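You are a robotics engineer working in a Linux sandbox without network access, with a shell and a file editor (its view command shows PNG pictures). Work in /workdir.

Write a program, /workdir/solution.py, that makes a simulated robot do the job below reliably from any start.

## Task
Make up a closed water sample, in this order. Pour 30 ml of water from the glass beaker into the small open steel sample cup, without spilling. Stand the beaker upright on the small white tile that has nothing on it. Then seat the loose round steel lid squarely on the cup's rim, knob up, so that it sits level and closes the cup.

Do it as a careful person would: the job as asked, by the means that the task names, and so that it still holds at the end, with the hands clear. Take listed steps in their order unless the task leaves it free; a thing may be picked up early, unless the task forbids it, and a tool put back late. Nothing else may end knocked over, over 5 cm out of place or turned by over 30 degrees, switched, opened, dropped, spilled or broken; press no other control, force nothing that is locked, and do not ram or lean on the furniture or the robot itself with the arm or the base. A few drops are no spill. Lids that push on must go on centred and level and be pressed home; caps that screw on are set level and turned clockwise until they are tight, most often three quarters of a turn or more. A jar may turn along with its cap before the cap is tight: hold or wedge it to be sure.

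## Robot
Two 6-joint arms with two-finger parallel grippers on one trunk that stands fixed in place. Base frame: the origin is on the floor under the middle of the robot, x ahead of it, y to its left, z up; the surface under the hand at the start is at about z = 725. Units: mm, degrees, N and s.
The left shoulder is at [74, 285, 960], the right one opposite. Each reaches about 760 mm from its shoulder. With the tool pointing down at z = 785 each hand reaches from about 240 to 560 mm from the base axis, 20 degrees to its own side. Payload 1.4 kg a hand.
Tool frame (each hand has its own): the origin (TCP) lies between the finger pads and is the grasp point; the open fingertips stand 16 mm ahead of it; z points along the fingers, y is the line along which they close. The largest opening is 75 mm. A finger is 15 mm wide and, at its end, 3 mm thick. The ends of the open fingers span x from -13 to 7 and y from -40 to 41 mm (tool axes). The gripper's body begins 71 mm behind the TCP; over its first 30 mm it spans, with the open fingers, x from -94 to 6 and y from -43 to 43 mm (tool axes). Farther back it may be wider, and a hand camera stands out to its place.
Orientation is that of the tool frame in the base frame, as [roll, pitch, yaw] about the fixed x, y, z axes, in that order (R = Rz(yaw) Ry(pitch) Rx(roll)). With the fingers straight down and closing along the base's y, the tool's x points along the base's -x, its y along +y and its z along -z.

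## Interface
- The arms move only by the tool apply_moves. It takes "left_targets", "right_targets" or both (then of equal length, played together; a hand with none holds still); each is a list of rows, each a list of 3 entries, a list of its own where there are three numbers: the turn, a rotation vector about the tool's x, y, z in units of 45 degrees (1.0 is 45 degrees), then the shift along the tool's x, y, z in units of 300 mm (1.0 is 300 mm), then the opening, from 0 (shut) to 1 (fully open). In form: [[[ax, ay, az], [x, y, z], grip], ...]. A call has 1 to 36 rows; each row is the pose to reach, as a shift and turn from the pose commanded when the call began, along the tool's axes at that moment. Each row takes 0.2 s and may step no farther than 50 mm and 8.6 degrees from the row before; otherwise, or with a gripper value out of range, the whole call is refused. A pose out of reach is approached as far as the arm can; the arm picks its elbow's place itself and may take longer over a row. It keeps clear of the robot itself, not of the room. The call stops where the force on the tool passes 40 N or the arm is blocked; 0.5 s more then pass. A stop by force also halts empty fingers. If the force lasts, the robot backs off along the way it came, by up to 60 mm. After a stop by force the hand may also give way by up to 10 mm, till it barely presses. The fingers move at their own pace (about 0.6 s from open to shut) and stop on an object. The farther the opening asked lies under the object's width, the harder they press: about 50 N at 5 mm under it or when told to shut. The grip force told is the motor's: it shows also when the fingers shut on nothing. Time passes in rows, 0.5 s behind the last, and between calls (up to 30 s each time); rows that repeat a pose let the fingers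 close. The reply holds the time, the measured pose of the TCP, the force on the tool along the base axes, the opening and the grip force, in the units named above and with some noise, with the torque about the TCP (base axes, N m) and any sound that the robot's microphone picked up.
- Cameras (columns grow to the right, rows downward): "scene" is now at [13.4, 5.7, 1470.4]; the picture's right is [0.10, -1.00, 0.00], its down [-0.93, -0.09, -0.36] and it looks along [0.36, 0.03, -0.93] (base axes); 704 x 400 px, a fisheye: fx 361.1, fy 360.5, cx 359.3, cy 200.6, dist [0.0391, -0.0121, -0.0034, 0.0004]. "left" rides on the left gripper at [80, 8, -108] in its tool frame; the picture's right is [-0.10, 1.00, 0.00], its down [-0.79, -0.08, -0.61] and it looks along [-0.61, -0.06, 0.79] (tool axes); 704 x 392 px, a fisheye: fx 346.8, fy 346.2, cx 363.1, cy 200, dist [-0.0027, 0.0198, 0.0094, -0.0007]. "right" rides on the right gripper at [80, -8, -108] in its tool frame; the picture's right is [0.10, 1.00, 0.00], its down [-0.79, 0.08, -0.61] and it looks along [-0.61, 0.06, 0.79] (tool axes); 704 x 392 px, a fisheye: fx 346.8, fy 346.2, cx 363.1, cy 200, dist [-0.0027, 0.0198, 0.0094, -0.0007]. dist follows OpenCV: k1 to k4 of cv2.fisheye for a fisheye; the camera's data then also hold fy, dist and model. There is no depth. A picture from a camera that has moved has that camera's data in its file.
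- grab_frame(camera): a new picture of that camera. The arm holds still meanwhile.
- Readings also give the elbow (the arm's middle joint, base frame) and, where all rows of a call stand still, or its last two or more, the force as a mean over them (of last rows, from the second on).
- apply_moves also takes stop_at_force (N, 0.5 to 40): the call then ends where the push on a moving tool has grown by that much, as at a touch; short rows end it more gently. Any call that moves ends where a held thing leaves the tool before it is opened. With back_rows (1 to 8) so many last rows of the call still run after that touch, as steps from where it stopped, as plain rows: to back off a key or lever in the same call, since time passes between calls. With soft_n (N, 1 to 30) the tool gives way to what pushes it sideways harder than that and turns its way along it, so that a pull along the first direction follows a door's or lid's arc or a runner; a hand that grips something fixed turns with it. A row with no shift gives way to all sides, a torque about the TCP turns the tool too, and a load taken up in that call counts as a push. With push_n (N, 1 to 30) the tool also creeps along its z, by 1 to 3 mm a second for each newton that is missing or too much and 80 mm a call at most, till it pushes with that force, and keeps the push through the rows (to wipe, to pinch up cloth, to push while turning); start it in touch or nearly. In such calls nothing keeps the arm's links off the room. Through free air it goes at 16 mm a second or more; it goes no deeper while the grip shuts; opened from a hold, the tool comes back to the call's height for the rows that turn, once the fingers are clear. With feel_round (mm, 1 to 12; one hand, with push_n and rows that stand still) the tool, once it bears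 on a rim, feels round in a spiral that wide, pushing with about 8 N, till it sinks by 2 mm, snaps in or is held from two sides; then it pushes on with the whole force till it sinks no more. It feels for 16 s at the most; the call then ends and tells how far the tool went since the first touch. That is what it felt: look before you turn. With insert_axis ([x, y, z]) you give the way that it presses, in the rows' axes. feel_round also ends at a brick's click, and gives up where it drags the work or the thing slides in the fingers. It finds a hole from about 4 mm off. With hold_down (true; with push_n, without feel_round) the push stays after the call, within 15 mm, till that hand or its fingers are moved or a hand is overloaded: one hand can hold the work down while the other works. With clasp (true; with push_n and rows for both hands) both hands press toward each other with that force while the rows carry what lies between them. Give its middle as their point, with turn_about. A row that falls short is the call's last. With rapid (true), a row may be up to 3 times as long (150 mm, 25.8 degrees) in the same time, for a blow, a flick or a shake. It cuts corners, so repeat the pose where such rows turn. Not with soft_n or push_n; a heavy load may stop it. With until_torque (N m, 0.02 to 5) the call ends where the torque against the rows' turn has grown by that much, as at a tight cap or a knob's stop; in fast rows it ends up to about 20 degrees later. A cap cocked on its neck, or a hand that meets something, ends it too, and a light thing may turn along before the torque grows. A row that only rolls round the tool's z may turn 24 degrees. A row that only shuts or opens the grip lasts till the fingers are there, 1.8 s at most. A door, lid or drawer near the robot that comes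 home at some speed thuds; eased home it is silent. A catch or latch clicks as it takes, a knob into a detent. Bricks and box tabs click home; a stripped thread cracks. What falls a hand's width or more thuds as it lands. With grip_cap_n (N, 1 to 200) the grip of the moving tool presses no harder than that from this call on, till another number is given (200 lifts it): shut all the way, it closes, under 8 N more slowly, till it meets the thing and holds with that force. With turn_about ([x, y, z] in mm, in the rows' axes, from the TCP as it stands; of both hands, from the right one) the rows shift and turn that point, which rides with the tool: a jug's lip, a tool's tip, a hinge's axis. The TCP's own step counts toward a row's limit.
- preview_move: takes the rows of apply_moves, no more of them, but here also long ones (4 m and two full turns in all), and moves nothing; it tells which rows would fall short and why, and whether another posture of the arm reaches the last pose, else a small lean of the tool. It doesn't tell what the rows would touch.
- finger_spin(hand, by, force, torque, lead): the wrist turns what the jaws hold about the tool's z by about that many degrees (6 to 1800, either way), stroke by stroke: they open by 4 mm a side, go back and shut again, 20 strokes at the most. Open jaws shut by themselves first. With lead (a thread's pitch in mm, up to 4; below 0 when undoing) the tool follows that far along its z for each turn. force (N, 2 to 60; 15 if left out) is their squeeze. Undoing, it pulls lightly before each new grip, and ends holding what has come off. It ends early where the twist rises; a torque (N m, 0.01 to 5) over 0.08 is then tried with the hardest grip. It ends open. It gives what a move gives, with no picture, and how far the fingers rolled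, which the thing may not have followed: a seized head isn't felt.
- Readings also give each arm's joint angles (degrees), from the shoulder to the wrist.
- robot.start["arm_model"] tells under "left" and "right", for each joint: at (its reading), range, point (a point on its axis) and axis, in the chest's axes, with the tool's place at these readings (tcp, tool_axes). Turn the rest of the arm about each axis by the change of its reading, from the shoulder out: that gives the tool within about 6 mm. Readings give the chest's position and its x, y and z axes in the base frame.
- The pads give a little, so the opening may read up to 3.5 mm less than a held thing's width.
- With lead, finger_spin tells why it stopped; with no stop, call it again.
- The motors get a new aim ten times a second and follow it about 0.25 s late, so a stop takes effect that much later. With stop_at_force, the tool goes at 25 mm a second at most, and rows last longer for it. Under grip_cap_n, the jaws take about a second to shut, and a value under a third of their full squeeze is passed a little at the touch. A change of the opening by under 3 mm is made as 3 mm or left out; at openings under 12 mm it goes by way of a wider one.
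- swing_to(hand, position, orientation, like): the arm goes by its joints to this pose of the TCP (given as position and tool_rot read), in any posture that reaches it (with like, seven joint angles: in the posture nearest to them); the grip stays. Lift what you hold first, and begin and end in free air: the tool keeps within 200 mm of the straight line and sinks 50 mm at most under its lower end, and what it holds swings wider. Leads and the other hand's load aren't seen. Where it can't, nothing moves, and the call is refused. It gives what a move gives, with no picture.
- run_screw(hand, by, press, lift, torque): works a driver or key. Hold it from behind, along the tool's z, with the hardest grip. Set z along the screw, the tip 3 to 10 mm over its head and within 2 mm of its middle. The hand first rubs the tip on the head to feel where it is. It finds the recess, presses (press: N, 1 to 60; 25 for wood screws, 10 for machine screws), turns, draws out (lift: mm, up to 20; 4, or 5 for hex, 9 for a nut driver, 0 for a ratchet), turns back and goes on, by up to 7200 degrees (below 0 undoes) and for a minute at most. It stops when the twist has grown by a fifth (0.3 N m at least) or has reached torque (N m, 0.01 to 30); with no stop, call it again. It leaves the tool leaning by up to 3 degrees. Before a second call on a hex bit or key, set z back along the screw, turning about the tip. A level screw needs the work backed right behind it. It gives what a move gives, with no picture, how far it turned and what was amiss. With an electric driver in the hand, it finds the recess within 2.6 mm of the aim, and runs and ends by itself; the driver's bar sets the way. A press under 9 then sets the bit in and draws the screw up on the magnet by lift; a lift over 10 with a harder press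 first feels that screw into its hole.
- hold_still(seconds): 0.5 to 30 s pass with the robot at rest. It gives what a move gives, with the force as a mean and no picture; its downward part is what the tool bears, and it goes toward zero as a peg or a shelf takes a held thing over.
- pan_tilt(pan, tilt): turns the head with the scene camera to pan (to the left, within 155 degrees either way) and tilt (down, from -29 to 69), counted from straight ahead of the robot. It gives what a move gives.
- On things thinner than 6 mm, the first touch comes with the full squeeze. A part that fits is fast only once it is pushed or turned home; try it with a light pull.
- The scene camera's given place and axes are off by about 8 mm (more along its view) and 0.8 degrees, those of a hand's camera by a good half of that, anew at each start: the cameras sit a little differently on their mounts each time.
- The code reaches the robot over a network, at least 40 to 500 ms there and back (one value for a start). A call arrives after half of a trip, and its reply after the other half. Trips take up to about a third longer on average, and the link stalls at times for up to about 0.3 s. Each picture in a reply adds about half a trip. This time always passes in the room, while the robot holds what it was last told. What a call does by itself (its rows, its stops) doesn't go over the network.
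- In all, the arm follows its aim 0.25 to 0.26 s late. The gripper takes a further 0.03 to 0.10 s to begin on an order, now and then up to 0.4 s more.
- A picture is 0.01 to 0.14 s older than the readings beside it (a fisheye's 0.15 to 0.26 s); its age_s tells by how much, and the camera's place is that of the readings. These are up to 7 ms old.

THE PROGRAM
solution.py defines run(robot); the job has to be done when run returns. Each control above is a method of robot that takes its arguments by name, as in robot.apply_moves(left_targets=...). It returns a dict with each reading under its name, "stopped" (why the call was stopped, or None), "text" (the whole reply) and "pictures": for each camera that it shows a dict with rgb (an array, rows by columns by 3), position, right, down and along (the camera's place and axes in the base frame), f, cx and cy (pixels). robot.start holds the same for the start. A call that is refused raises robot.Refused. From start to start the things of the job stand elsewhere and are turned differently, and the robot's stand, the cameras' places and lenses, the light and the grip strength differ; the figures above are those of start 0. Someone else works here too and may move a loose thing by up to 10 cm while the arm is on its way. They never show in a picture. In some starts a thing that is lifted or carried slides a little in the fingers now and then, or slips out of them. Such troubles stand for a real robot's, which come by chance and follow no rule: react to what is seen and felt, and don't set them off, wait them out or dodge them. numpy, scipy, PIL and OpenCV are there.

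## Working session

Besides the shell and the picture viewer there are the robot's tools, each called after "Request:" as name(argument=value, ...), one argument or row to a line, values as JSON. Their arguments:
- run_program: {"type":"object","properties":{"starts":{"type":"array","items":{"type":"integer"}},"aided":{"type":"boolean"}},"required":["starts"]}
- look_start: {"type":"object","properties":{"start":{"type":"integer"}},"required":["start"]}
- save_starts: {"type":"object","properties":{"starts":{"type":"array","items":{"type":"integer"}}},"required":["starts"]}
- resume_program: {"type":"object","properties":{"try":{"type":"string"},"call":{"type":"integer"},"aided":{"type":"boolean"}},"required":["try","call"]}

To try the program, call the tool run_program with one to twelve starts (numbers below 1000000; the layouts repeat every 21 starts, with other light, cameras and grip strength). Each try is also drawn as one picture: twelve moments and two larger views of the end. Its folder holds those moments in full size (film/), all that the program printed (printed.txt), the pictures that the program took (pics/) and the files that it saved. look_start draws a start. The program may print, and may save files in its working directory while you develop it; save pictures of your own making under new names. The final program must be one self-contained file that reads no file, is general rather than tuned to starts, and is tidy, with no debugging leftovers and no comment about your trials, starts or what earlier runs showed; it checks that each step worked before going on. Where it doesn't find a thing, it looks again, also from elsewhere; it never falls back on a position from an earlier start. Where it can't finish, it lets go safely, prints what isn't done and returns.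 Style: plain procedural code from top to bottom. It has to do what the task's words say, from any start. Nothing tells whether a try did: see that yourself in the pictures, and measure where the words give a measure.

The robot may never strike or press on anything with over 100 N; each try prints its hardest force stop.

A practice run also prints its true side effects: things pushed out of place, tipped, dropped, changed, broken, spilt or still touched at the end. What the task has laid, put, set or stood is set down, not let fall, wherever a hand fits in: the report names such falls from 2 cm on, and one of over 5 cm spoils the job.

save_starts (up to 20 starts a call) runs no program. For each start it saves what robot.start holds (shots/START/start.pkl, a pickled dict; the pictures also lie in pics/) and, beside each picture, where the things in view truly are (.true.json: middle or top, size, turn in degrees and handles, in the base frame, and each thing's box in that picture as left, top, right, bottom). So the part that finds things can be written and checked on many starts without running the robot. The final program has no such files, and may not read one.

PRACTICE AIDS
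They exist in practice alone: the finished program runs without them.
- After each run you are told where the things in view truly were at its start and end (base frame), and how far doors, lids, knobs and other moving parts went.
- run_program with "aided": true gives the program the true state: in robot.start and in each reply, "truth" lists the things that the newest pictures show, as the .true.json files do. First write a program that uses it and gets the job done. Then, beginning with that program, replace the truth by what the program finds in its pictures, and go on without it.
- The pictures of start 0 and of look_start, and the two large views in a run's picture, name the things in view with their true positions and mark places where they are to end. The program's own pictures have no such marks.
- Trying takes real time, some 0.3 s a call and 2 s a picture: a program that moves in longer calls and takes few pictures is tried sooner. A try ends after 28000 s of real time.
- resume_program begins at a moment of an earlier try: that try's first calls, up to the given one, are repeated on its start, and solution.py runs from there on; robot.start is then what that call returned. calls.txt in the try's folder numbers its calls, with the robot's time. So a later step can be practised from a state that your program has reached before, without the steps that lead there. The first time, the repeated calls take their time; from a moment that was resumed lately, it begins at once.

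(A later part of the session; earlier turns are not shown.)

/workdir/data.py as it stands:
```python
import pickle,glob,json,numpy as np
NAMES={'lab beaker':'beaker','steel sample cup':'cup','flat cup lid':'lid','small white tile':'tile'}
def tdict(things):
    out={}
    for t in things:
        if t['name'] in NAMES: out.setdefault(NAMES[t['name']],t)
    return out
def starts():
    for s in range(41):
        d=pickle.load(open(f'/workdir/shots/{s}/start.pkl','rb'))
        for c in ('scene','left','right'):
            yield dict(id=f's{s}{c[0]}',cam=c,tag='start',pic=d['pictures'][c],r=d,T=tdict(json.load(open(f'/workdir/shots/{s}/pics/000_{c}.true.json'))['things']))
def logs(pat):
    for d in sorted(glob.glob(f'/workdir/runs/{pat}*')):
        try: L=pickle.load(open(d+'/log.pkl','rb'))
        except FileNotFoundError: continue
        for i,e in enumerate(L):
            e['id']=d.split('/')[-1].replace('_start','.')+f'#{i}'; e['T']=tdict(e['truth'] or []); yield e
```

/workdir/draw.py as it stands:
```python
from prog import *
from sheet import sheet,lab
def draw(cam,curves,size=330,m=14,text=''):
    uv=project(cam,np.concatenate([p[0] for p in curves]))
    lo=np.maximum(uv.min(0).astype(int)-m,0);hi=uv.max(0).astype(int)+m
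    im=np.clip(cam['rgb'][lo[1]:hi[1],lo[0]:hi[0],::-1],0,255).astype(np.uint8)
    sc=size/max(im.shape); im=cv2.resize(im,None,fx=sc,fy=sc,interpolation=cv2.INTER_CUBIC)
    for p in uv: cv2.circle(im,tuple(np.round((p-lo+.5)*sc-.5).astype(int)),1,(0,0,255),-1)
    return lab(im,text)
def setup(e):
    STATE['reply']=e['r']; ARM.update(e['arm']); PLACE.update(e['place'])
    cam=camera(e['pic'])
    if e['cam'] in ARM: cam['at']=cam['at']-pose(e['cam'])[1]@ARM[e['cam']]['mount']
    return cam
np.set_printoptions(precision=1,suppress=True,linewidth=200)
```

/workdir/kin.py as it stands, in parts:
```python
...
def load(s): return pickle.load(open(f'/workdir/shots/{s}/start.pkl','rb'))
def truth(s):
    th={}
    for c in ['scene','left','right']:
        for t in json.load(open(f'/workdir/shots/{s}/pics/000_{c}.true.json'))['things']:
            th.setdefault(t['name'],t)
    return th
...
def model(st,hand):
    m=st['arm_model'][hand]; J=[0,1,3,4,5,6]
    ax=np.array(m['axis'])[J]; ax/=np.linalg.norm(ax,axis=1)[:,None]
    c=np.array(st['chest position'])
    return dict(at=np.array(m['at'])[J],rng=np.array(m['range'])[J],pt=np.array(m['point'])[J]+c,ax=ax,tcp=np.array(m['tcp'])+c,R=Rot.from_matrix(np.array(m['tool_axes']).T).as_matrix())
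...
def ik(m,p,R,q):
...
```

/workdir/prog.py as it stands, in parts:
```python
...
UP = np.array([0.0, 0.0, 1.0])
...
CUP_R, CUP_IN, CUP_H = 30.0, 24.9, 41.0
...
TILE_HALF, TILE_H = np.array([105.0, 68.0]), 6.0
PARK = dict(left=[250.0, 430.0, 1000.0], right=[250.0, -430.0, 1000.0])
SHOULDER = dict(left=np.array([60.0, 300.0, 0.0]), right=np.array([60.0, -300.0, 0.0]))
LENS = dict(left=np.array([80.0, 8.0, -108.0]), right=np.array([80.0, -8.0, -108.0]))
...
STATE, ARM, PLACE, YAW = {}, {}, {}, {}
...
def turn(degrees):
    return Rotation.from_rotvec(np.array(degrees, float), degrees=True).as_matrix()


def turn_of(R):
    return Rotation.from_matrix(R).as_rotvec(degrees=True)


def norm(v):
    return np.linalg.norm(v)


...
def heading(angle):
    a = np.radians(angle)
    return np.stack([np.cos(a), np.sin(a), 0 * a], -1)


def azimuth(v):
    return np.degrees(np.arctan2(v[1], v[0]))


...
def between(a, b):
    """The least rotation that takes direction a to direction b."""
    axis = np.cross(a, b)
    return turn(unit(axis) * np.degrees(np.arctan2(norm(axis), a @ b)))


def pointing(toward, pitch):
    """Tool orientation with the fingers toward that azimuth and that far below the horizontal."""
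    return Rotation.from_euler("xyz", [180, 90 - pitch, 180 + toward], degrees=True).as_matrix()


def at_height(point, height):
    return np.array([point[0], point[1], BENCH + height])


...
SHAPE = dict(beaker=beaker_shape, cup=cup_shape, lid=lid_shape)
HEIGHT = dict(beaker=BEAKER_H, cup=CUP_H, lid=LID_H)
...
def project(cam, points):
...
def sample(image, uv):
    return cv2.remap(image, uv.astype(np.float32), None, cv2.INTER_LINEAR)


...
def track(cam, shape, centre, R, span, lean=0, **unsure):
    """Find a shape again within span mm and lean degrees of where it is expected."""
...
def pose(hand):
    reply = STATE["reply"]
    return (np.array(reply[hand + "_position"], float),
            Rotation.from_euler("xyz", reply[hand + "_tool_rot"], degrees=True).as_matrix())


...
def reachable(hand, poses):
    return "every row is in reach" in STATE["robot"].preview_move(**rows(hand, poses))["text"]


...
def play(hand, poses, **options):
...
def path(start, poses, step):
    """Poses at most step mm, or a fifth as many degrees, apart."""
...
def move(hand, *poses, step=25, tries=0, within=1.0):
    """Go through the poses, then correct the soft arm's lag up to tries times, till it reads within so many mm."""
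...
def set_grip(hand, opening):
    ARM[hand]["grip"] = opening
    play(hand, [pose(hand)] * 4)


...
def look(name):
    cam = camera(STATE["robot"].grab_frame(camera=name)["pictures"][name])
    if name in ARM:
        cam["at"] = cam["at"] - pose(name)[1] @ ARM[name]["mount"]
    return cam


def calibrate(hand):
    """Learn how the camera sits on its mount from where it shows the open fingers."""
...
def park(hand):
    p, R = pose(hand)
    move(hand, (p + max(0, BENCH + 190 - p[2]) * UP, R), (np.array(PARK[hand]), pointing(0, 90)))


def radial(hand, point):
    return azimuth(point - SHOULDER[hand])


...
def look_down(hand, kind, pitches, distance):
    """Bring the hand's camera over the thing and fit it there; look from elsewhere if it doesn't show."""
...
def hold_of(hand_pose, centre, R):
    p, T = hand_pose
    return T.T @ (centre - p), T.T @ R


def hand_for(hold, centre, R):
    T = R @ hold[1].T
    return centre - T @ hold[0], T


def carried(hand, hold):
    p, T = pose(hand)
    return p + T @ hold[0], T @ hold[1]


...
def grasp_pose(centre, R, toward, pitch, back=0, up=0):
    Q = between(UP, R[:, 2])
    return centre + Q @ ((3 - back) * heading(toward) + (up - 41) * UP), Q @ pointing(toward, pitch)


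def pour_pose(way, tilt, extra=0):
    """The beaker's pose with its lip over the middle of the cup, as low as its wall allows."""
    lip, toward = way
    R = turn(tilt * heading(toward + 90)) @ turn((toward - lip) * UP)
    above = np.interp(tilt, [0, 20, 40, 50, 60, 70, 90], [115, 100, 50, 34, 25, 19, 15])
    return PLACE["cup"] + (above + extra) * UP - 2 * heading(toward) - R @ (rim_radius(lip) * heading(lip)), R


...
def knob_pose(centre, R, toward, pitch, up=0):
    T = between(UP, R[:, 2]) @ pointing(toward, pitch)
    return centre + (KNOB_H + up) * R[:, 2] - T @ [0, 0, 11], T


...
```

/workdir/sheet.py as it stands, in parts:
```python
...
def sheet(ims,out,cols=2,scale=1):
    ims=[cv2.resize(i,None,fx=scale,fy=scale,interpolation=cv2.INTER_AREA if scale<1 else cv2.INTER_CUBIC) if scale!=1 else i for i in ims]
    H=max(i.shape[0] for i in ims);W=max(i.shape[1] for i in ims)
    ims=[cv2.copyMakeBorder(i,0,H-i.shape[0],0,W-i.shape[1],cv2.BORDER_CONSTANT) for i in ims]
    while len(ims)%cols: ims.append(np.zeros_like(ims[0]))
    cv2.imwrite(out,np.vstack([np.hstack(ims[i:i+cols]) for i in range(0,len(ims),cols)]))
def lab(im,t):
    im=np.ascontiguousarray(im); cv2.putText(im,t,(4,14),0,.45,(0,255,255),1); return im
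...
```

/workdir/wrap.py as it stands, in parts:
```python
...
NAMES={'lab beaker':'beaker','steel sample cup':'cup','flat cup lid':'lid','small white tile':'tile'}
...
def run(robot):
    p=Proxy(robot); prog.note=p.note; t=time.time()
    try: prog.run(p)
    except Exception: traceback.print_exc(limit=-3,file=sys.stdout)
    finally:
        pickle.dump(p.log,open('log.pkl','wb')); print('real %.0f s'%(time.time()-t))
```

View /workdir/view/s.png

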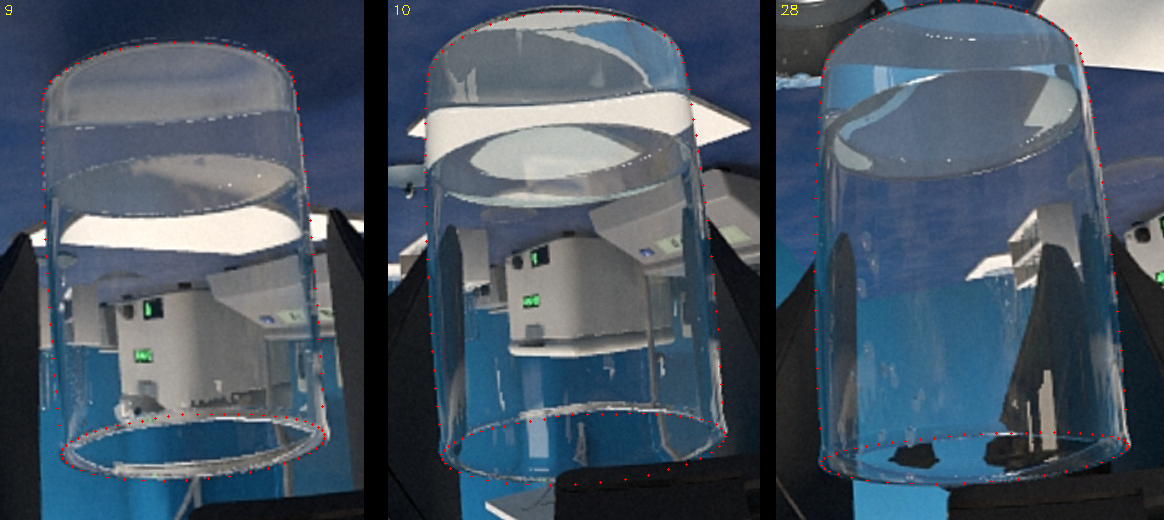

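```bash
cd /workdir; sed -i 's/^    try: prog.run(p)/    try: (MAIN or prog.run)(p)/; s/^NAMES=/MAIN=None\nNAMES=/' wrap.py
cat > exp_head.py <<'E'
import sys; sys.path.insert(0,'/workdir')
import wrap as W, prog
from prog import *
def note(*a): prog.note(*a)
def T(name):
    r=STATE['robot']; e=[e for e in r.log if e['truth']]
    for tr in [x['truth'] for x in e[::-1]]+[r.start['truth']]:
        for t in tr:
            if W.NAMES.get(t['name'])==name: return t
def begin(robot):
    STATE.update(robot=robot, reply=robot.start)
    for hand in PARK: ARM[hand] = {"aim": pose(hand)[1], "grip": 1, "mount": np.zeros(3), "mount quality": 0}
    for hand in PARK: park(hand); calibrate(hand)
    for k in SHAPE: PLACE[k]=at_height(T(k)['centre'],HEIGHT[k])
    PLACE['tile']=at_height(T('tile')['centre'],TILE_H); YAW['tile']=T('tile')['yaw']
def run(robot):
    W.MAIN=main; W.run(robot)
E
cat exp_head.py > solution.py; cat >> solution.py <<'E'
def main(robot):
    begin(robot)
    cup, upright = look_down("right", "cup", (72, 62), 200)
    centre, R = look_down("right", "lid", (72, 62), 200)
    toward, pitch = radial("right", centre), 72
    for up, span in ((30, 10), (5, 4)):
        move("right", knob_pose(centre, R, toward, pitch, up), step=10, tries=3)
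        centre, R, quality = track(look("right"), lid_shape, centre, R, span, tilt=1.5)
    move("right", knob_pose(centre, R, toward, pitch), step=10, tries=3)
    set_grip("right", 0)
    hold = hold_of(pose("right"), centre, R)
    p, Tr = pose("right")
    move("right", (p + 80 * UP, Tr), step=10)
    centre, R, quality = track(look("right"), lid_shape, *carried("right", hold), 6, 5)
    hold = hold_of(pose("right"), centre, R)
    spin = turn((radial("right", cup) - toward) * UP)
    goal=lambda up,d=np.zeros(3): hand_for(hold, cup + d + up * upright[:, 2], between(UP, upright[:, 2]) @ spin)
    move("right", goal(100), step=15, tries=1)
    set_grip('left',0)
    az=radial('left',PLACE['cup'])
    Rl=pointing(az,36)
    move('left',(at_height(PLACE['cup'],95)-150*heading(az)-Rl@LENS['left']-45*heading(az+90),Rl),tries=2)
    look('left')
    move("right", goal(75), step=15, tries=2); look('left')
    move("right", goal(50), step=15, tries=3); look('left')
    cup, upright, quality = track(look("right"), cup_shape, cup, upright, 8, tilt=1)
    note('cup', cup, turn_of(upright), '%.2f' % quality)
    move("right", goal(12), step=8, tries=3); look('left')
    d=np.array(T('cup')['centre'])-T('lid')['centre']; d[2]=0; note('d',d)
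    move("right", goal(8,d), step=8, tries=3); look('left')
    for _ in range(6):
        p, Tr = pose("right")
        play("right", path((p, Tr), [(p - 2.5 * UP, Tr)], 2))
        note('down', pose('right')[0] - p, STATE['reply']['right_force'])
        look("left")
    set_grip("right", 0.5); look('left')
    p, Tr = pose("right")
    move("right", (p + 70 * UP, Tr), step=8)
    look("right"); look('left')
E
```

```text
(no output)
```

Request:
run_program(
  starts=[3],
  aided=true,
)

```text
start 3: the program ran to its end; ended at 52 s after 30 calls; force stops 1, the hardest at 48 N; side effects: cup lid is still touched; picture: runs/015_start3/film.png
truly, at the start (base frame, mm): lab beaker middle [397.0, 41.0, 772.0], turned 139.0 degrees; steel sample cup middle [332.0, -82.0, 746.0], turned 178.0 degrees; small white tile middle [530.0, -112.0, 728.0], turned 175.0 degrees; flat cup lid middle [451.0, -265.0, 737.0], turned 60.0 degrees; sixth sample cup rim top [332.0, -82.0, 766.0], turned 63.0 degrees; watch glass middle [590.0, -360.0, 730.0], turned -90.0 degrees; test tube middle [565.0, -513.0, 804.0], turned 161.0 degrees; napkin pack middle [669.0, 323.0, 776.0], turned -81.0 degrees; test tube middle [566.0, -543.0, 804.0], turned 161.0 degrees
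truly, at the end (base frame, mm): lab beaker middle [397.0, 41.0, 772.0], turned 139.0 degrees; steel sample cup middle [332.0, -82.0, 746.0], turned 178.0 degrees; small white tile middle [530.0, -112.0, 728.0], turned 175.0 degrees; flat cup lid middle [328.0, -84.0, 881.0], turned 97.0 degrees; sixth sample cup rim top [332.0, -82.0, 766.0], turned 63.0 degrees; watch glass middle [590.0, -360.0, 730.0], turned -90.0 degrees
truly, parts that move: top drawer slides from 0 (shut) to 455 (open) mm: 0 at the start, 0 to 0 on the way, 0 at the end; lab balance tare button slides from 0 (shut) to 2 (open) mm: -0 at the start, -0 to -0 on the way, -0 at the end; second drawer slides from 0 (shut) to 455 (open) mm: 0 at the start, 0 to 0 on the way, 0 at the end
Traceback (most recent call last):
  File "solution.py", line 39, in main
    move('left',(at_height(PLACE['cup'],95)-150*heading(az)-Rl@LENS['left']-45*heading(az+90),Rl),tries=2)
    ~~~~^^^^^^^^^^^^^^^^^^^^^^^^^^^^^^^^^^^^^^^^^^^^^^^^^^^^^^^^^^^^^^^^^^^^^^^^^^^^^^^^^^^^^^^^^^^^^^^^^^
  File "/workdir/prog.py", line 371, in move
    play(hand, path((here, turned), [(p, R)], min(step, 10))[:36])
    ~~~~^^^^^^^^^^^^^^^^^^^^^^^^^^^^^^^^^^^^^^^^^^^^^^^^^^^^^^^^^^
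  File "/workdir/prog.py", line 347, in play
    raise Trouble(f"the {hand} arm was stopped: {reply['stopped']}")
prog.Trouble: the left arm was stopped: stopped in row 6 (left hand): the force on the tool passed its limit at 48 N (the readings are from after the stop) (hand on the robot's body); the commanded pose is now the measured one
real 98 s
```

```bash
cd /workdir; python3 - <<'E'
s=open('solution.py').read()
a=s.index("    az=radial('left'"); b=s.index("    look('left')\n")
s=s[:a]+'''    az=radial('left',PLACE['cup'])-25
    Rl=pointing(az+30,36)
    eye=at_height(PLACE['cup'],105)-250*heading(az)
    note(eye, reachable('left',[(eye-Rl@LENS['left']+60*UP,Rl),(eye-Rl@LENS['left'],Rl)]))
    move('left',(eye-Rl@LENS['left']+60*UP,Rl),(eye-Rl@LENS['left'],Rl),tries=1)
'''+s[b:]
open('solution.py','w').write(s)
E
python3 - <<'E'
import sys; sys.path.insert(0,'/workdir')
from prog import *
cup=np.array([332,-82,766.]); az=radial('left',cup)-25
Rl=pointing(az+30,36); eye=at_height(cup,105)-250*heading(az); print(az,eye,eye-Rl@LENS['left'])
E
```

```text
-79.5475414503597 [286.64509942 163.85144497 830.        ] [367.75636071  56.39250248 831.2405523 ]
```

Request:
run_program(
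  starts=[12],
  aided=true,
)

```text
start 12: the program ran to its end; ended at 89 s after 67 calls; force stops 0; side effects: none; picture: runs/016_start12/film.png
truly, at the start (base frame, mm): lab beaker middle [650.0, 163.0, 772.0], turned 151.0 degrees; steel sample cup middle [387.0, 9.0, 746.0], turned 91.0 degrees; small white tile middle [672.0, -80.0, 728.0], turned -103.0 degrees; flat cup lid middle [420.0, -239.0, 737.0], turned -17.0 degrees; sixth sample cup rim top [387.0, 9.0, 766.0], turned -24.0 degrees; test tube middle [665.0, -413.0, 804.0], turned 161.0 degrees; watch glass middle [690.0, -260.0, 730.0], turned -90.0 degrees; test tube middle [666.0, -443.0, 804.0], turned 161.0 degrees
truly, at the end (base frame, mm): lab beaker middle [650.0, 163.0, 772.0], turned 151.0 degrees; steel sample cup middle [387.0, 9.0, 746.0], turned 91.0 degrees; small white tile middle [672.0, -80.0, 728.0], turned -103.0 degrees; flat cup lid middle [387.0, 8.0, 778.0], turned 33.0 degrees; sixth sample cup rim top [387.0, 9.0, 766.0], turned -24.0 degrees; watch glass middle [690.0, -260.0, 730.0], turned -90.0 degrees
truly, parts that move: top drawer slides from 0 (shut) to 455 (open) mm: 0 at the start, 0 to 0 on the way, 0 at the end; second drawer slides from 0 (shut) to 455 (open) mm: 0 at the start, 0 to 0 on the way, 0 at the end
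real 200 s
```

```bash
cd /workdir; d=$(ls -d runs/* | tail -1); echo $d; cat $d/notes.txt | sed 's/beaker=[^ ]* //; s/tile=[^ ]* //' | cut -c1-170 | tail -42
```

```text
runs/016_start12
find lid [ 437.7 -299.8  728.9] [-1.9  1.7  0. ] 0.83
   move right [ 419.1 -291.8  804.7] err [-1.8  0.5 -2.7] [-0.   0.7  0. ] F [-3.3, 1.2, 1.9] w 75.0
#4 call 13 t=24.2 right look_down | cup=[387,9,746]/0/91 lid=[444,-318,737]/0/-12
find lid [ 440.1 -319.1  728. ] [-1.5  2.1  0. ] 0.83
   move right [ 438.8 -317.5  783.5] err [-0.6  0.  -0.2] [ 0.  -0.3  0.1] F [0.7, 0.7, 0.3] w 75.0
#5 call 16 t=30.2 right main | cup=[387,9,746]/0/91 lid=[444,-318,737]/0/-12
   move right [ 437.9 -319.7  758.7] err [ 0.1 -0.2  0.8] [ 0.2 -0.1  0. ] F [0.6, 0.0, 2.1] w 75.0
#6 call 19 t=33.1 right main | cup=[387,9,746]/0/91 lid=[444,-318,737]/0/-12
   move right [ 438.6 -318.5  753. ] err [0.4 0.  0.6] [-0.  0.  0.] F [-3.9, -0.2, 0.4] w 75.0
   move right [ 440.5 -318.7  833.7] err [ 4.1 -0.3  9.7] [-0.1 -1.4  0. ] F [1.4, -0.3, -2.6] w 10.5
#7 call 26 t=42.2 right main | cup=[387,9,746]/0/91 lid=[440,-319,806]/1/-12
   move right [383.    5.8 897.2] err [-0.7  0.6  0.2] [ 0.3 -0.2  0.1] F [-3.2, -3.4, -1.6] w 10.5
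[287.6 235.  830. ] True
   move left [389.4 146.9 831.2] err [-0.6  0.9 -0.4] [ 0.1 -0.1  0. ] F [-0.9, -0.1, 3.7] w 0.0
#8 call 33 t=57.2 left main | cup=[387,9,746]/0/91 lid=[386,10,877]/0/33
   move right [382.7   5.1 872.2] err [ 0.5 -0.4  0.1] [ 0.2 -0.  -0.1] F [-4.7, -3.8, 0.2] w 10.5
#9 call 36 t=59.9 left main | cup=[387,9,746]/0/91 lid=[384,9,852]/1/33
   move right [382.4   4.4 847.2] err [0.8 0.6 1.4] [ 0.2 -0.  -0.1] F [-5.8, -5.8, -1.0] w 10.5
#10 call 41 t=64.6 left main | cup=[387,9,746]/0/91 lid=[384,8,827]/1/33
#11 call 42 t=64.6 right main | cup=[387,9,746]/0/91 lid=[384,8,827]/1/33
cup [383.7   2.5 772.1] [-1.1  0.9  0. ] 0.53
   move right [382.4   1.5 810.8] err [-0.5 -0.6 -0.4] [-0.   0.2  0.2] F [-0.9, 0.0, 2.1] w 10.5
#12 call 45 t=68.3 left main | cup=[387,9,746]/0/91 lid=[384,6,792]/1/33
d [3. 3. 0.]
   move right [385.4   4.4 806.8] err [2.7 2.  4.2] [ 0.3 -0.5 -0.1] F [-0.8, -1.2, 0.1] w 10.5
#13 call 50 t=72.8 left main | cup=[387,9,746]/0/91 lid=[384,6,783]/0/33
down [ 1.  -0.2 -0.3] [-0.7, -0.5, 0.7]
#14 call 52 t=74.5 left main | cup=[387,9,746]/0/91 lid=[384,6,783]/0/33
down [0.9 0.9 0.1] [0.5, 0.9, 0.9]
#15 call 54 t=76.2 left main | cup=[387,9,746]/0/91 lid=[385,7,783]/0/33
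down [ 0.   0.  -1.2] [1.6, 2.5, 0.5]
#16 call 56 t=77.9 left main | cup=[387,9,746]/0/91 lid=[386,7,782]/1/33
down [ 0.8  0.1 -1.7] [-0.6, 0.3, 1.1]
#17 call 58 t=79.5 left main | cup=[387,9,746]/0/91 lid=[386,7,780]/1/33
down [-0.4  0.  -1.6] [-2.5, -2.0, 3.3]
#18 call 60 t=81.2 left main | cup=[387,9,746]/0/91 lid=[386,7,779]/1/33
down [0.1 0.1 0. ] [0.0, 0.8, 4.2]
#19 call 62 t=82.9 left main | cup=[387,9,746]/0/91 lid=[386,7,779]/1/33
#20 call 64 t=85.2 left main | cup=[387,9,746]/0/91 lid=[387,8,778]/4/33
   move right [384.8   2.7 862.7] err [ 3.1  2.8 12.6] [ 0.9 -0.9 -0.1] F [-0.4, -0.4, -2.1] w 37.5
#21 call 66 t=88.2 right main | cup=[387,9,746]/0/91 lid=[387,8,778]/4/33
#22 call 67 t=88.2 left main | cup=[387,9,746]/0/91 lid=[387,8,778]/4/33
```

```bash
cd /workdir; python3 - <<'E'
from draw import *
from data import *
L=list(logs('016'))
ims=[]
for i in (8,9,10,12,19,20,22):
    e=L[i]; cam=setup(e); c=np.array(e['T']['lid']['centre'],float)
    u=project(cam,c).astype(int); im=e['pic']['rgb'][max(0,u[1]-50):u[1]+50,u[0]-65:u[0]+65,::-1][::-1,::-1]
    ims.append(lab(cv2.resize(np.ascontiguousarray(im),None,fx=3.6,fy=3.6,interpolation=cv2.INTER_CUBIC),str(i)))
e=L[21]; cam=setup(e); u=project(cam,np.array(e['T']['lid']['centre'],float)).astype(int)
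ims.append(cv2.resize(np.ascontiguousarray(e['pic']['rgb'][max(0,u[1]-70):u[1]+60,u[0]-80:u[0]+80,::-1][::-1,::-1]),None,fx=2.7,fy=2.7,interpolation=cv2.INTER_CUBIC))
sheet(ims,'view/s.png',3)
print([t for t in L[0]['truth']+L[22]['truth'] if 'lid' in t['name'] or 'cup' in t['name']])
E
```

```text
[{'name': 'steel sample cup', 'centre': [387.0, 9.0, 746.0], 'size': [62.0, 59.0, 41.0], 'yaw': 91.0, 'tilt': 0, 'foot_top_z': [725.0, 766.0]}, {'name': 'flat cup lid', 'centre': [420.0, -239.0, 737.0], 'size': [64.0, 64.0, 25.0], 'yaw': -17.0, 'tilt': 0, 'foot_top_z': [725.0, 750.0]}, {'name': 'sixth sample cup rim', 'top': [387.0, 9.0, 766.0], 'size': [8.0, 8.0], 'yaw': -24.0}, {'name': 'steel sample cup', 'centre': [387.0, 9.0, 746.0], 'size': [62.0, 59.0, 41.0], 'yaw': 91.0, 'tilt': 0, 'foot_top_z': [725.0, 766.0]}, {'name': 'flat cup lid', 'centre': [387.0, 8.0, 778.0], 'size': [64.0, 64.0, 25.0], 'yaw': 33.0, 'tilt': 4, 'foot_top_z': [763.0, 793.0]}, {'name': 'sixth sample cup rim', 'top': [387.0, 9.0, 766.0], 'size': [8.0, 8.0], 'yaw': -24.0}]
```

View /workdir/view/s.png

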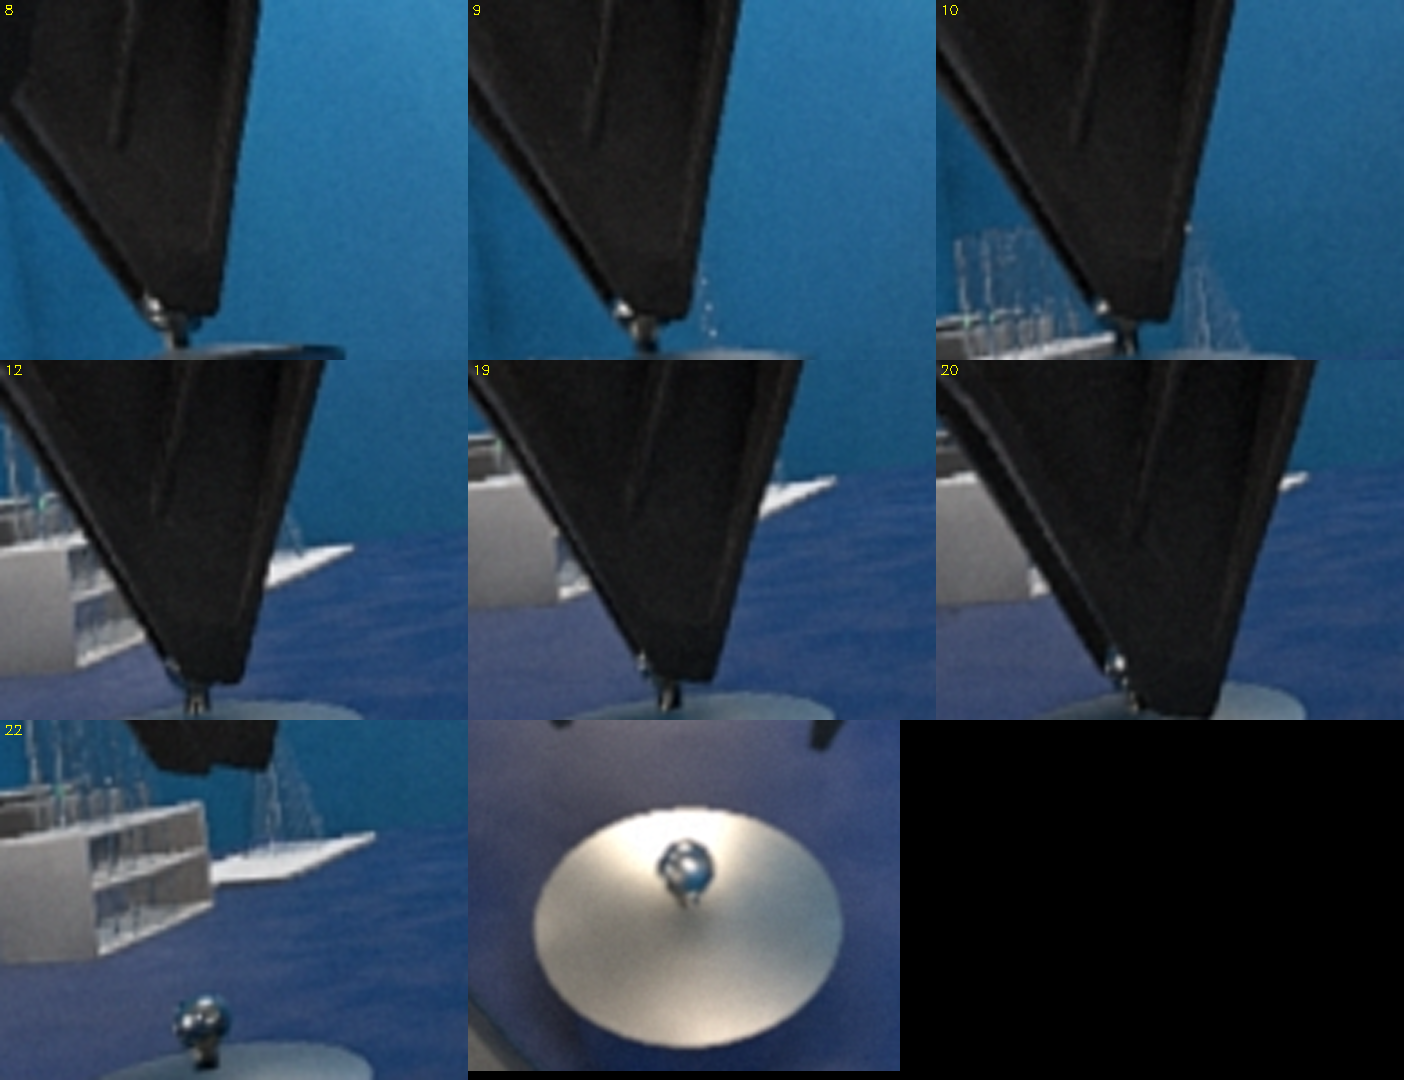

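```bash
cd /workdir; python3 - <<'E'
from draw import *
from data import *
L=list(logs('016'))
ims=[]
for i in (8,9,10,12,19,22):
    e=L[i]; cam=setup(e); c=np.array(e['T']['lid']['centre'],float)
    u=project(cam,c).astype(int)+[12,-58]; im=e['pic']['rgb'][max(0,u[1]-45):u[1]+35,u[0]-65:u[0]+65,::-1][::-1,::-1]
    ims.append(lab(cv2.resize(np.ascontiguousarray(im),None,fx=5,fy=5,interpolation=cv2.INTER_CUBIC),str(i)))
sheet(ims,'view/s.png',2)
E
```

```text
(no output)
```

View /workdir/view/s.png

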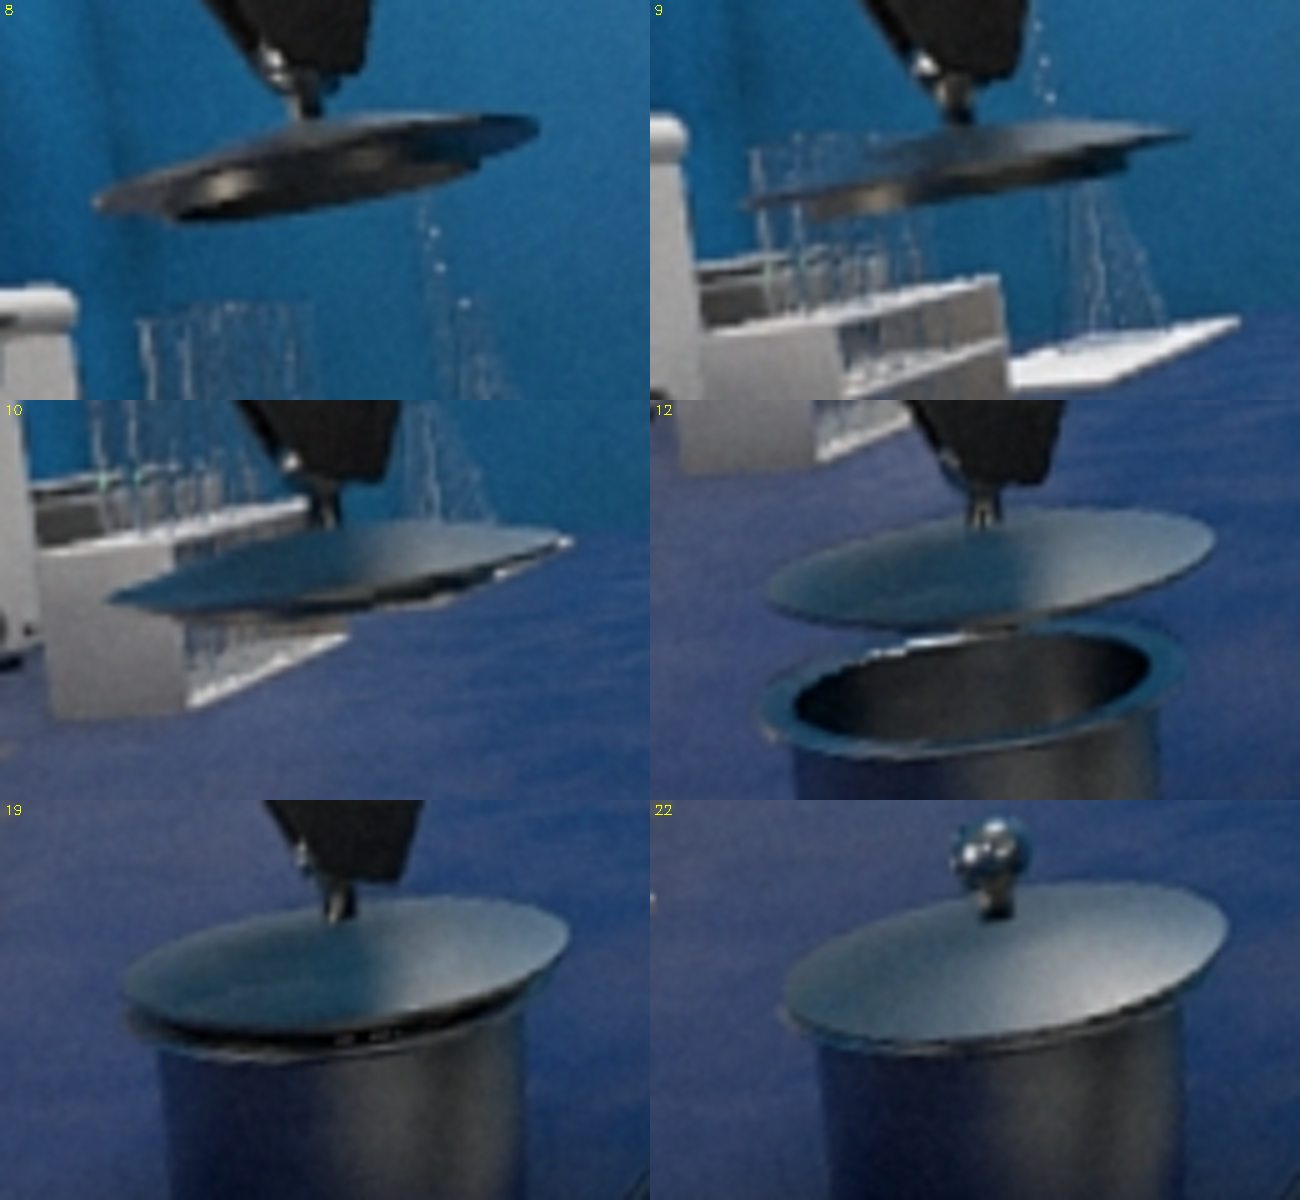

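```bash
cd /workdir; cat exp_head.py > solution.py; cat >> solution.py <<'E'
def main(robot):
    STATE.update(robot=robot, reply=robot.start)
    for hand in PARK: ARM[hand] = {"aim": pose(hand)[1], "grip": 0, "mount": np.zeros(3), "mount quality": 0}
    look('left')
    p,R=pose('right')
    play('right',[(p,R)]*3,push_n=5,feel_round=5,insert_axis=(R.T@-UP).tolist())
    print(STATE['reply']['text'][:500]); print(pose('right')[0]-p)
    look('left')
    set_grip('right',0.4); look('left')
E
```

```text
(no output)
```

Request:
resume_program(
  try="016_start12",
  call=60,
  aided=true,
)

```text
start 12: the program ran to its end; ended at 103 s after 5 calls; force stops 0; side effects: cup lid is still touched; picture: runs/017_start12/film.png
truly, at the start (base frame, mm): lab beaker middle [650.0, 163.0, 772.0], turned 151.0 degrees; steel sample cup middle [387.0, 9.0, 746.0], turned 91.0 degrees; small white tile middle [672.0, -80.0, 728.0], turned -103.0 degrees; flat cup lid middle [420.0, -239.0, 737.0], turned -17.0 degrees; sixth sample cup rim top [387.0, 9.0, 766.0], turned -24.0 degrees; test tube middle [665.0, -413.0, 804.0], turned 161.0 degrees; watch glass middle [690.0, -260.0, 730.0], turned -90.0 degrees; test tube middle [666.0, -443.0, 804.0], turned 161.0 degrees
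truly, at the end (base frame, mm): lab beaker middle [650.0, 163.0, 772.0], turned 151.0 degrees; steel sample cup middle [387.0, 10.0, 746.0], turned 89.0 degrees; small white tile middle [672.0, -80.0, 728.0], turned -103.0 degrees; flat cup lid middle [386.0, 10.0, 776.0], turned 31.0 degrees; sixth sample cup rim top [387.0, 10.0, 766.0], turned -26.0 degrees; watch glass middle [690.0, -260.0, 730.0], turned -90.0 degrees; top drawer middle [601.0, -325.0, 616.0], slid to 0.0 (shut 0.0, open 455.0)
truly, parts that move: top drawer slides from 0 (shut) to 455 (open) mm: 0 at the start, 0 to 0 on the way, 0 at the end; second drawer slides from 0 (shut) to 455 (open) mm: 0 at the start, 0 to 0 on the way, 0 at the end
time: 99.7
left_position: [388.4, 146.2, 830.1]
left_tool_rot: [-179.6, 53.7, 142.8]
left_force: [-0.2, 0.8, 1.2]
left_mean force: [-0.08, -0.07, 1.93]
left_wrist_torque: [0.02, 0.07, 0.04]
left_gripper_width: 0.0
left_grip_force: 37.2
left_joint angles: [19.8, 9.2, 0.0, 151.6, -33.2, 75.7, -10.5]
left_elbow: [119.1, 278.7, 1221.1]
right_position: [382.1, 8.4, 794.3]
right_tool_rot: [-178.6, 19.7, -136.3]
right_force: [-2.1, -4.8, 7.6]
right_mean force: [-0.53, -1.22, 7.61]
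right_wrist_torque: [
[-3.   5.3 -3.8]
real 51 s
```

```bash
cd /workdir; d=$(ls -d runs/* | tail -1); echo $d; cat $d/notes.txt | sed 's/beaker=[^ ]* //; s/tile=[^ ]* //' | cut -c1-170 | tail -42
```

```text
runs/017_start12
#0 call 1 t=81.5 left main | cup=[387,9,746]/0/91 lid=[386,7,779]/1/33
#1 call 3 t=99.7 left main | cup=[387,10,746]/1/89 lid=[386,10,776]/1/31
#2 call 5 t=102.0 left main | cup=[387,10,746]/0/89 lid=[387,10,776]/0/31
```

```bash
cd /workdir; python3 - <<'E'
from draw import *
from data import *
L=list(logs('014'))
hold=L[11]['loc']['hold']
for i in list(range(10,41)):
    e=L[i]; STATE['reply']=e['r']; c,R=carried('left',hold); t=e['T']['beaker']
    m=c-46.5*R[:,2]
    print(i,e['r']['time'],'read tilt %.1f true %d'%(np.degrees(np.arccos(R[2,2])),t['tilt']),'az %.0f'%azimuth(R[:,2]),'read-true',m-t['centre'],'q',np.array(e['r']['left_joint angles'])[[0,1,3,4,5,6]],e['r']['left_grip_force'],e['r']['left_gripper_width'])
E
```

```text
10 60.4 read tilt 3.3 true 0 az -54 read-true [ 4.8  2.7 -6.8] q [ 33.9  19.3 125.7  -8.8  78.1 -12.7] 57.2 67.8
11 68.6 read tilt 3.2 true 0 az -54 read-true [ 5.1  3.6 -7.3] q [ 33.9  19.2 125.6  -8.8  78.1 -12.7] 57.5 67.8
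12 81.0 read tilt 40.1 true 37 az -132 read-true [ 5.8  3.6 -2. ] q [ 56.3  30.4 111.5   1.6 104.5 -39.7] 53.2 67.1
13 98.0 read tilt 48.2 true 44 az -128 read-true [ 6.   3.2 -0.1] q [ 58.5  39.5 103.2   5.1 112.7 -40.3] 53.0 67.1
14 104.5 read tilt 53.2 true 49 az -130 read-true [5.1 3.  0.7] q [ 60.   41.1 103.    3.7 117.2 -42.8] 53.1 67.1
15 109.1 read tilt 55.0 true 51 az -131 read-true [5.5 2.3 0.6] q [ 60.7  41.4 102.8   3.  119.  -43.6] 53.4 67.1
16 113.8 read tilt 57.3 true 54 az -131 read-true [5.6 2.6 0.4] q [ 61.2  41.8 102.8   2.8 121.  -44.7] 53.3 67.1
17 118.3 read tilt 59.7 true 56 az -131 read-true [6.1 2.  1.1] q [ 61.9  43.1 102.    3.  123.5 -45. ] 53.5 67.1
18 123.0 read tilt 62.1 true 58 az -131 read-true [6.2 1.4 1.6] q [ 62.6  43.9 101.5   3.3 125.8 -45.7] 53.7 67.1
19 127.5 read tilt 64.7 true 61 az -130 read-true [5.3 1.2 1.3] q [ 63.1  45.  100.4   3.9 128.1 -46.5] 53.6 67.1
20 132.1 read tilt 67.2 true 63 az -131 read-true [5.3 1.5 1.5] q [ 63.6  45.2 100.4   3.6 129.9 -48.1] 52.8 67.1
21 136.8 read tilt 69.9 true 66 az -130 read-true [5.7 1.3 1.9] q [ 64.3  46.7  99.2   4.1 132.8 -48.4] 53.6 67.1
22 141.3 read tilt 72.7 true 69 az -131 read-true [5.3 0.7 2.5] q [ 65.   47.8  98.5   3.6 135.2 -50. ] 53.3 67.1
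23 146.0 read tilt 74.8 true 71 az -132 read-true [6.1 1.  1.7] q [ 65.4  48.3  98.2   2.5 137.  -51.7] 53.4 67.1
24 150.4 read tilt 76.2 true 72 az -131 read-true [5.3 0.3 2.7] q [ 65.7  48.7  98.2   2.5 138.4 -51.9] 53.4 67.1
25 154.8 read tilt 78.1 true 74 az -131 read-true [5.9 0.2 2.5] q [ 66.1  49.3  97.9   3.1 139.9 -52.3] 53.1 67.1
26 157.6 read tilt 58.0 true 54 az -131 read-true [7.7 3.9 1.3] q [ 61.3  42.4 103.4   2.3 121.3 -45. ] 53.2 67.1
27 163.5 read tilt 5.9 true 7 az -131 read-true [ 6.9  4.  -3.1] q [ 46.1  28.5 111.1  -1.9  72.3 -25.7] 53.5 67.1
28 163.5 read tilt 5.9 true 7 az -131 read-true [ 6.9  4.  -3.1] q [ 46.1  28.5 111.1  -1.9  72.3 -25.7] 53.5 67.1
29 171.3 read tilt 5.9 true 7 az -131 read-true [ 7.7  4.2 -3.3] q [ 46.1  28.5 111.1  -1.9  72.3 -25.6] 53.0 67.1
30 177.2 read tilt 6.6 true 7 az -90 read-true [ 7.8  3.9 -1.8] q [42.8 60.9 53.4 21.5 95.3 -2.2] 53.0 67.1
31 187.5 read tilt 4.8 true 6 az -25 read-true [ 7.8  3.6 -1.8] q [41.  59.4 63.  13.8 89.5  0.9] 52.8 67.1
32 190.7 read tilt 8.8 true 2 az -36 read-true [ 6.7  2.4 -1.4] q [41.2 64.4 55.1 20.7 89.7  0.5] 53.0 67.1
33 192.5 read tilt 8.8 true 2 az -36 read-true [ 6.3  1.7 -1.6] q [41.3 64.7 55.1 20.4 89.8  0.5] 52.3 67.1
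34 194.3 read tilt 8.6 true 2 az -36 read-true [ 6.2  2.1 -1.6] q [41.2 65.  55.4 19.6 89.8  0.5] 52.8 67.1
35 196.1 read tilt 9.0 true 2 az -36 read-true [ 5.9  1.4 -1.2] q [41.3 65.7 55.4 19.4 89.8  0.5] 52.8 67.1
36 197.9 read tilt 8.7 true 2 az -36 read-true [ 6.1  2.5 -2.1] q [41.2 65.8 55.6 18.9 89.8  0.5] 52.5 67.1
37 199.7 read tilt 8.3 true 2 az -36 read-true [ 5.9  2.3 -1.8] q [41.3 65.8 55.7 18.3 89.8  0.5] 52.8 67.1
38 201.5 read tilt 7.8 true 3 az -36 read-true [ 6.3  2.1 -1.7] q [41.3 65.8 55.8 17.7 89.8  0.5] 52.6 67.1
39 203.3 read tilt 7.5 true 3 az -35 read-true [ 6.   2.2 -2.3] q [41.3 66.  55.7 17.3 89.8  0.5] 52.5 67.1
40 205.1 read tilt 7.1 true 3 az -35 read-true [ 5.2  2.2 -2. ] q [41.3 66.1 55.7 16.7 89.8  0.5] 53.3 67.1
```

```bash
cd /workdir; cat > t_feas.py <<'E'
from draw import *
import kin
st=kin.load(0); ML=kin.model(st,'left'); MR=kin.model(st,'right')
print(ML['rng'])
def ok(m,poses,q):
    worst=99
    for p,R in poses:
        q,e=kin.ik(m,p,R,q)
        if e>1: return None
        worst=min(worst,(q-m['rng'][:,0]).min(),(m['rng'][:,1]-q).min())
    return worst
for s in range(21):
    th=kin.truth(s); PLACE['cup']=at_height(th['steel sample cup']['centre'],CUP_H); rad=radial('left',PLACE['cup'])
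    line=f"{s:2d} d={norm((PLACE['cup']-SHOULDER['left'])[:2]):.0f} r{rad:.0f}"
    for pitch in (38,):
      for side in (0,-20,-30,-40,-50):
        c=np.array([400,0,819.]); R=turn((side)*UP); hold=hold_of(grasp_pose(c,R,0,pitch,back=5),c,R)
        line+=f' |{side}:'
        for by in (-45,-30,-15,0,15,30,45):
            way=(0,rad+by+side)
            w=ok(ML,[hand_for(hold,*pour_pose(way,t,10)) for t in (0,30,55,80)],[-rad,30,100,0,90,0])
            line+='.' if w is None else 'o' if w<4 else '#'
    print(line)
E
python3 t_feas.py
```

```text
[[-148.  173.]
 [ -88.  118.]
 [   2.  175.]
 [ -88.   88.]
 [   2.  178.]
 [-118.  118.]]
 0 d=550 r-55 |0:....... |-20:....... |-30:#...... |-40:##..... |-50:###....
 1 d=457 r-34 |0:....... |-20:##..... |-30:###.... |-40:####... |-50:####o..
 2 d=584 r-52 |0:....... |-20:....... |-30:....... |-40:##..... |-50:###....
 3 d=469 r-55 |0:....... |-20:##..... |-30:###.... |-40:####... |-50:####...
 4 d=439 r-53 |0:....... |-20:###.... |-30:###o... |-40:####... |-50:#####..
 5 d=407 r-48 |0:#o...o# |-20:###o... |-30:####... |-40:#####.. |-50:#####..
 6 d=455 r-38 |0:....... |-20:##..... |-30:###.... |-40:####... |-50:#####..
 7 d=450 r-49 |0:....... |-20:##o.... |-30:###.... |-40:####... |-50:#####..
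 8 d=555 r-52 |0:....... |-20:....... |-30:#...... |-40:##..... |-50:###....
 9 d=642 r-49 |0:....... |-20:....... |-30:....... |-40:....... |-50:.......
10 d=483 r-52 |0:....... |-20:##..... |-30:###.... |-40:###o... |-50:####...
11 d=388 r-37 |0:##ooo## |-20:####... |-30:####o.. |-40:#####.. |-50:#####o.
12 d=438 r-42 |0:....... |-20:###.... |-30:###o... |-40:####... |-50:#####..
13 d=465 r-47 |0:....... |-20:##..... |-30:###.... |-40:####... |-50:####o..
14 d=432 r-57 |0:o.....o |-20:###.... |-30:####... |-40:####... |-50:#####..
15 d=430 r-65 |0:o.....o |-20:###.... |-30:####... |-40:####... |-50:#####..
16 d=302 r-40 |0:####### |-20:####### |-30:####### |-40:####### |-50:#######
17 d=367 r-37 |0:####### |-20:#####o. |-30:#####.. |-40:#####o. |-50:######.
18 d=585 r-53 |0:....... |-20:....... |-30:....... |-40:##..... |-50:###....
19 d=478 r-56 |0:....... |-20:##..... |-30:###.... |-40:####... |-50:####...
20 d=374 r-39 |0:####### |-20:####o.. |-30:#####.. |-40:#####.. |-50:#####o.
```

```bash
cd /workdir; cat > t_lev.py <<'E'
from draw import *
from data import *
import sys
H=np.arange(-4,41,0.25)
def wall(cam,cup,R,half=60):
    eye=(cam['at']-cup)@R
    a=azimuth(eye)+180+np.linspace(-half,half,61)
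    pts=cup+(CUP_IN*heading(a)[None]+(H-CUP_H)[:,None,None]*UP)@R.T
    return sample(cam['rgb'],project(cam,pts)),pts
if __name__=='__main__':
    L=list(logs(sys.argv[1])); ims=[]
    for i in eval(sys.argv[2]):
        e=L[i]; cam=setup(e); l=e['loc']
        if 'upright' in l: cup,R=l['cup'],l['upright']
        else: cup,R=L[i+1]['loc']['cup'],L[i+1]['loc']['upright']
        cup,_,q=track(cam,cup_shape,cup,R,5,tilt=0.01)
        w,_=wall(cam,cup,R)
        im=np.clip((w[::-1,:,::-1]/255)**0.7*300,0,255).astype(np.uint8)
        im=cv2.resize(im,None,fx=2,fy=2,interpolation=cv2.INTER_CUBIC)
        for h in range(0,41,5): y=int((40.75-h)*8); cv2.line(im,(0,y),(5,y),(0,255,255),1)
        ims.append(lab(im,str(i)))
    sheet(ims,'view/s.png',12)
E
python3 t_lev.py 014 "[11,14,18,20,21,22,23,24,25,26,27]"
```

```text
(no output)
```

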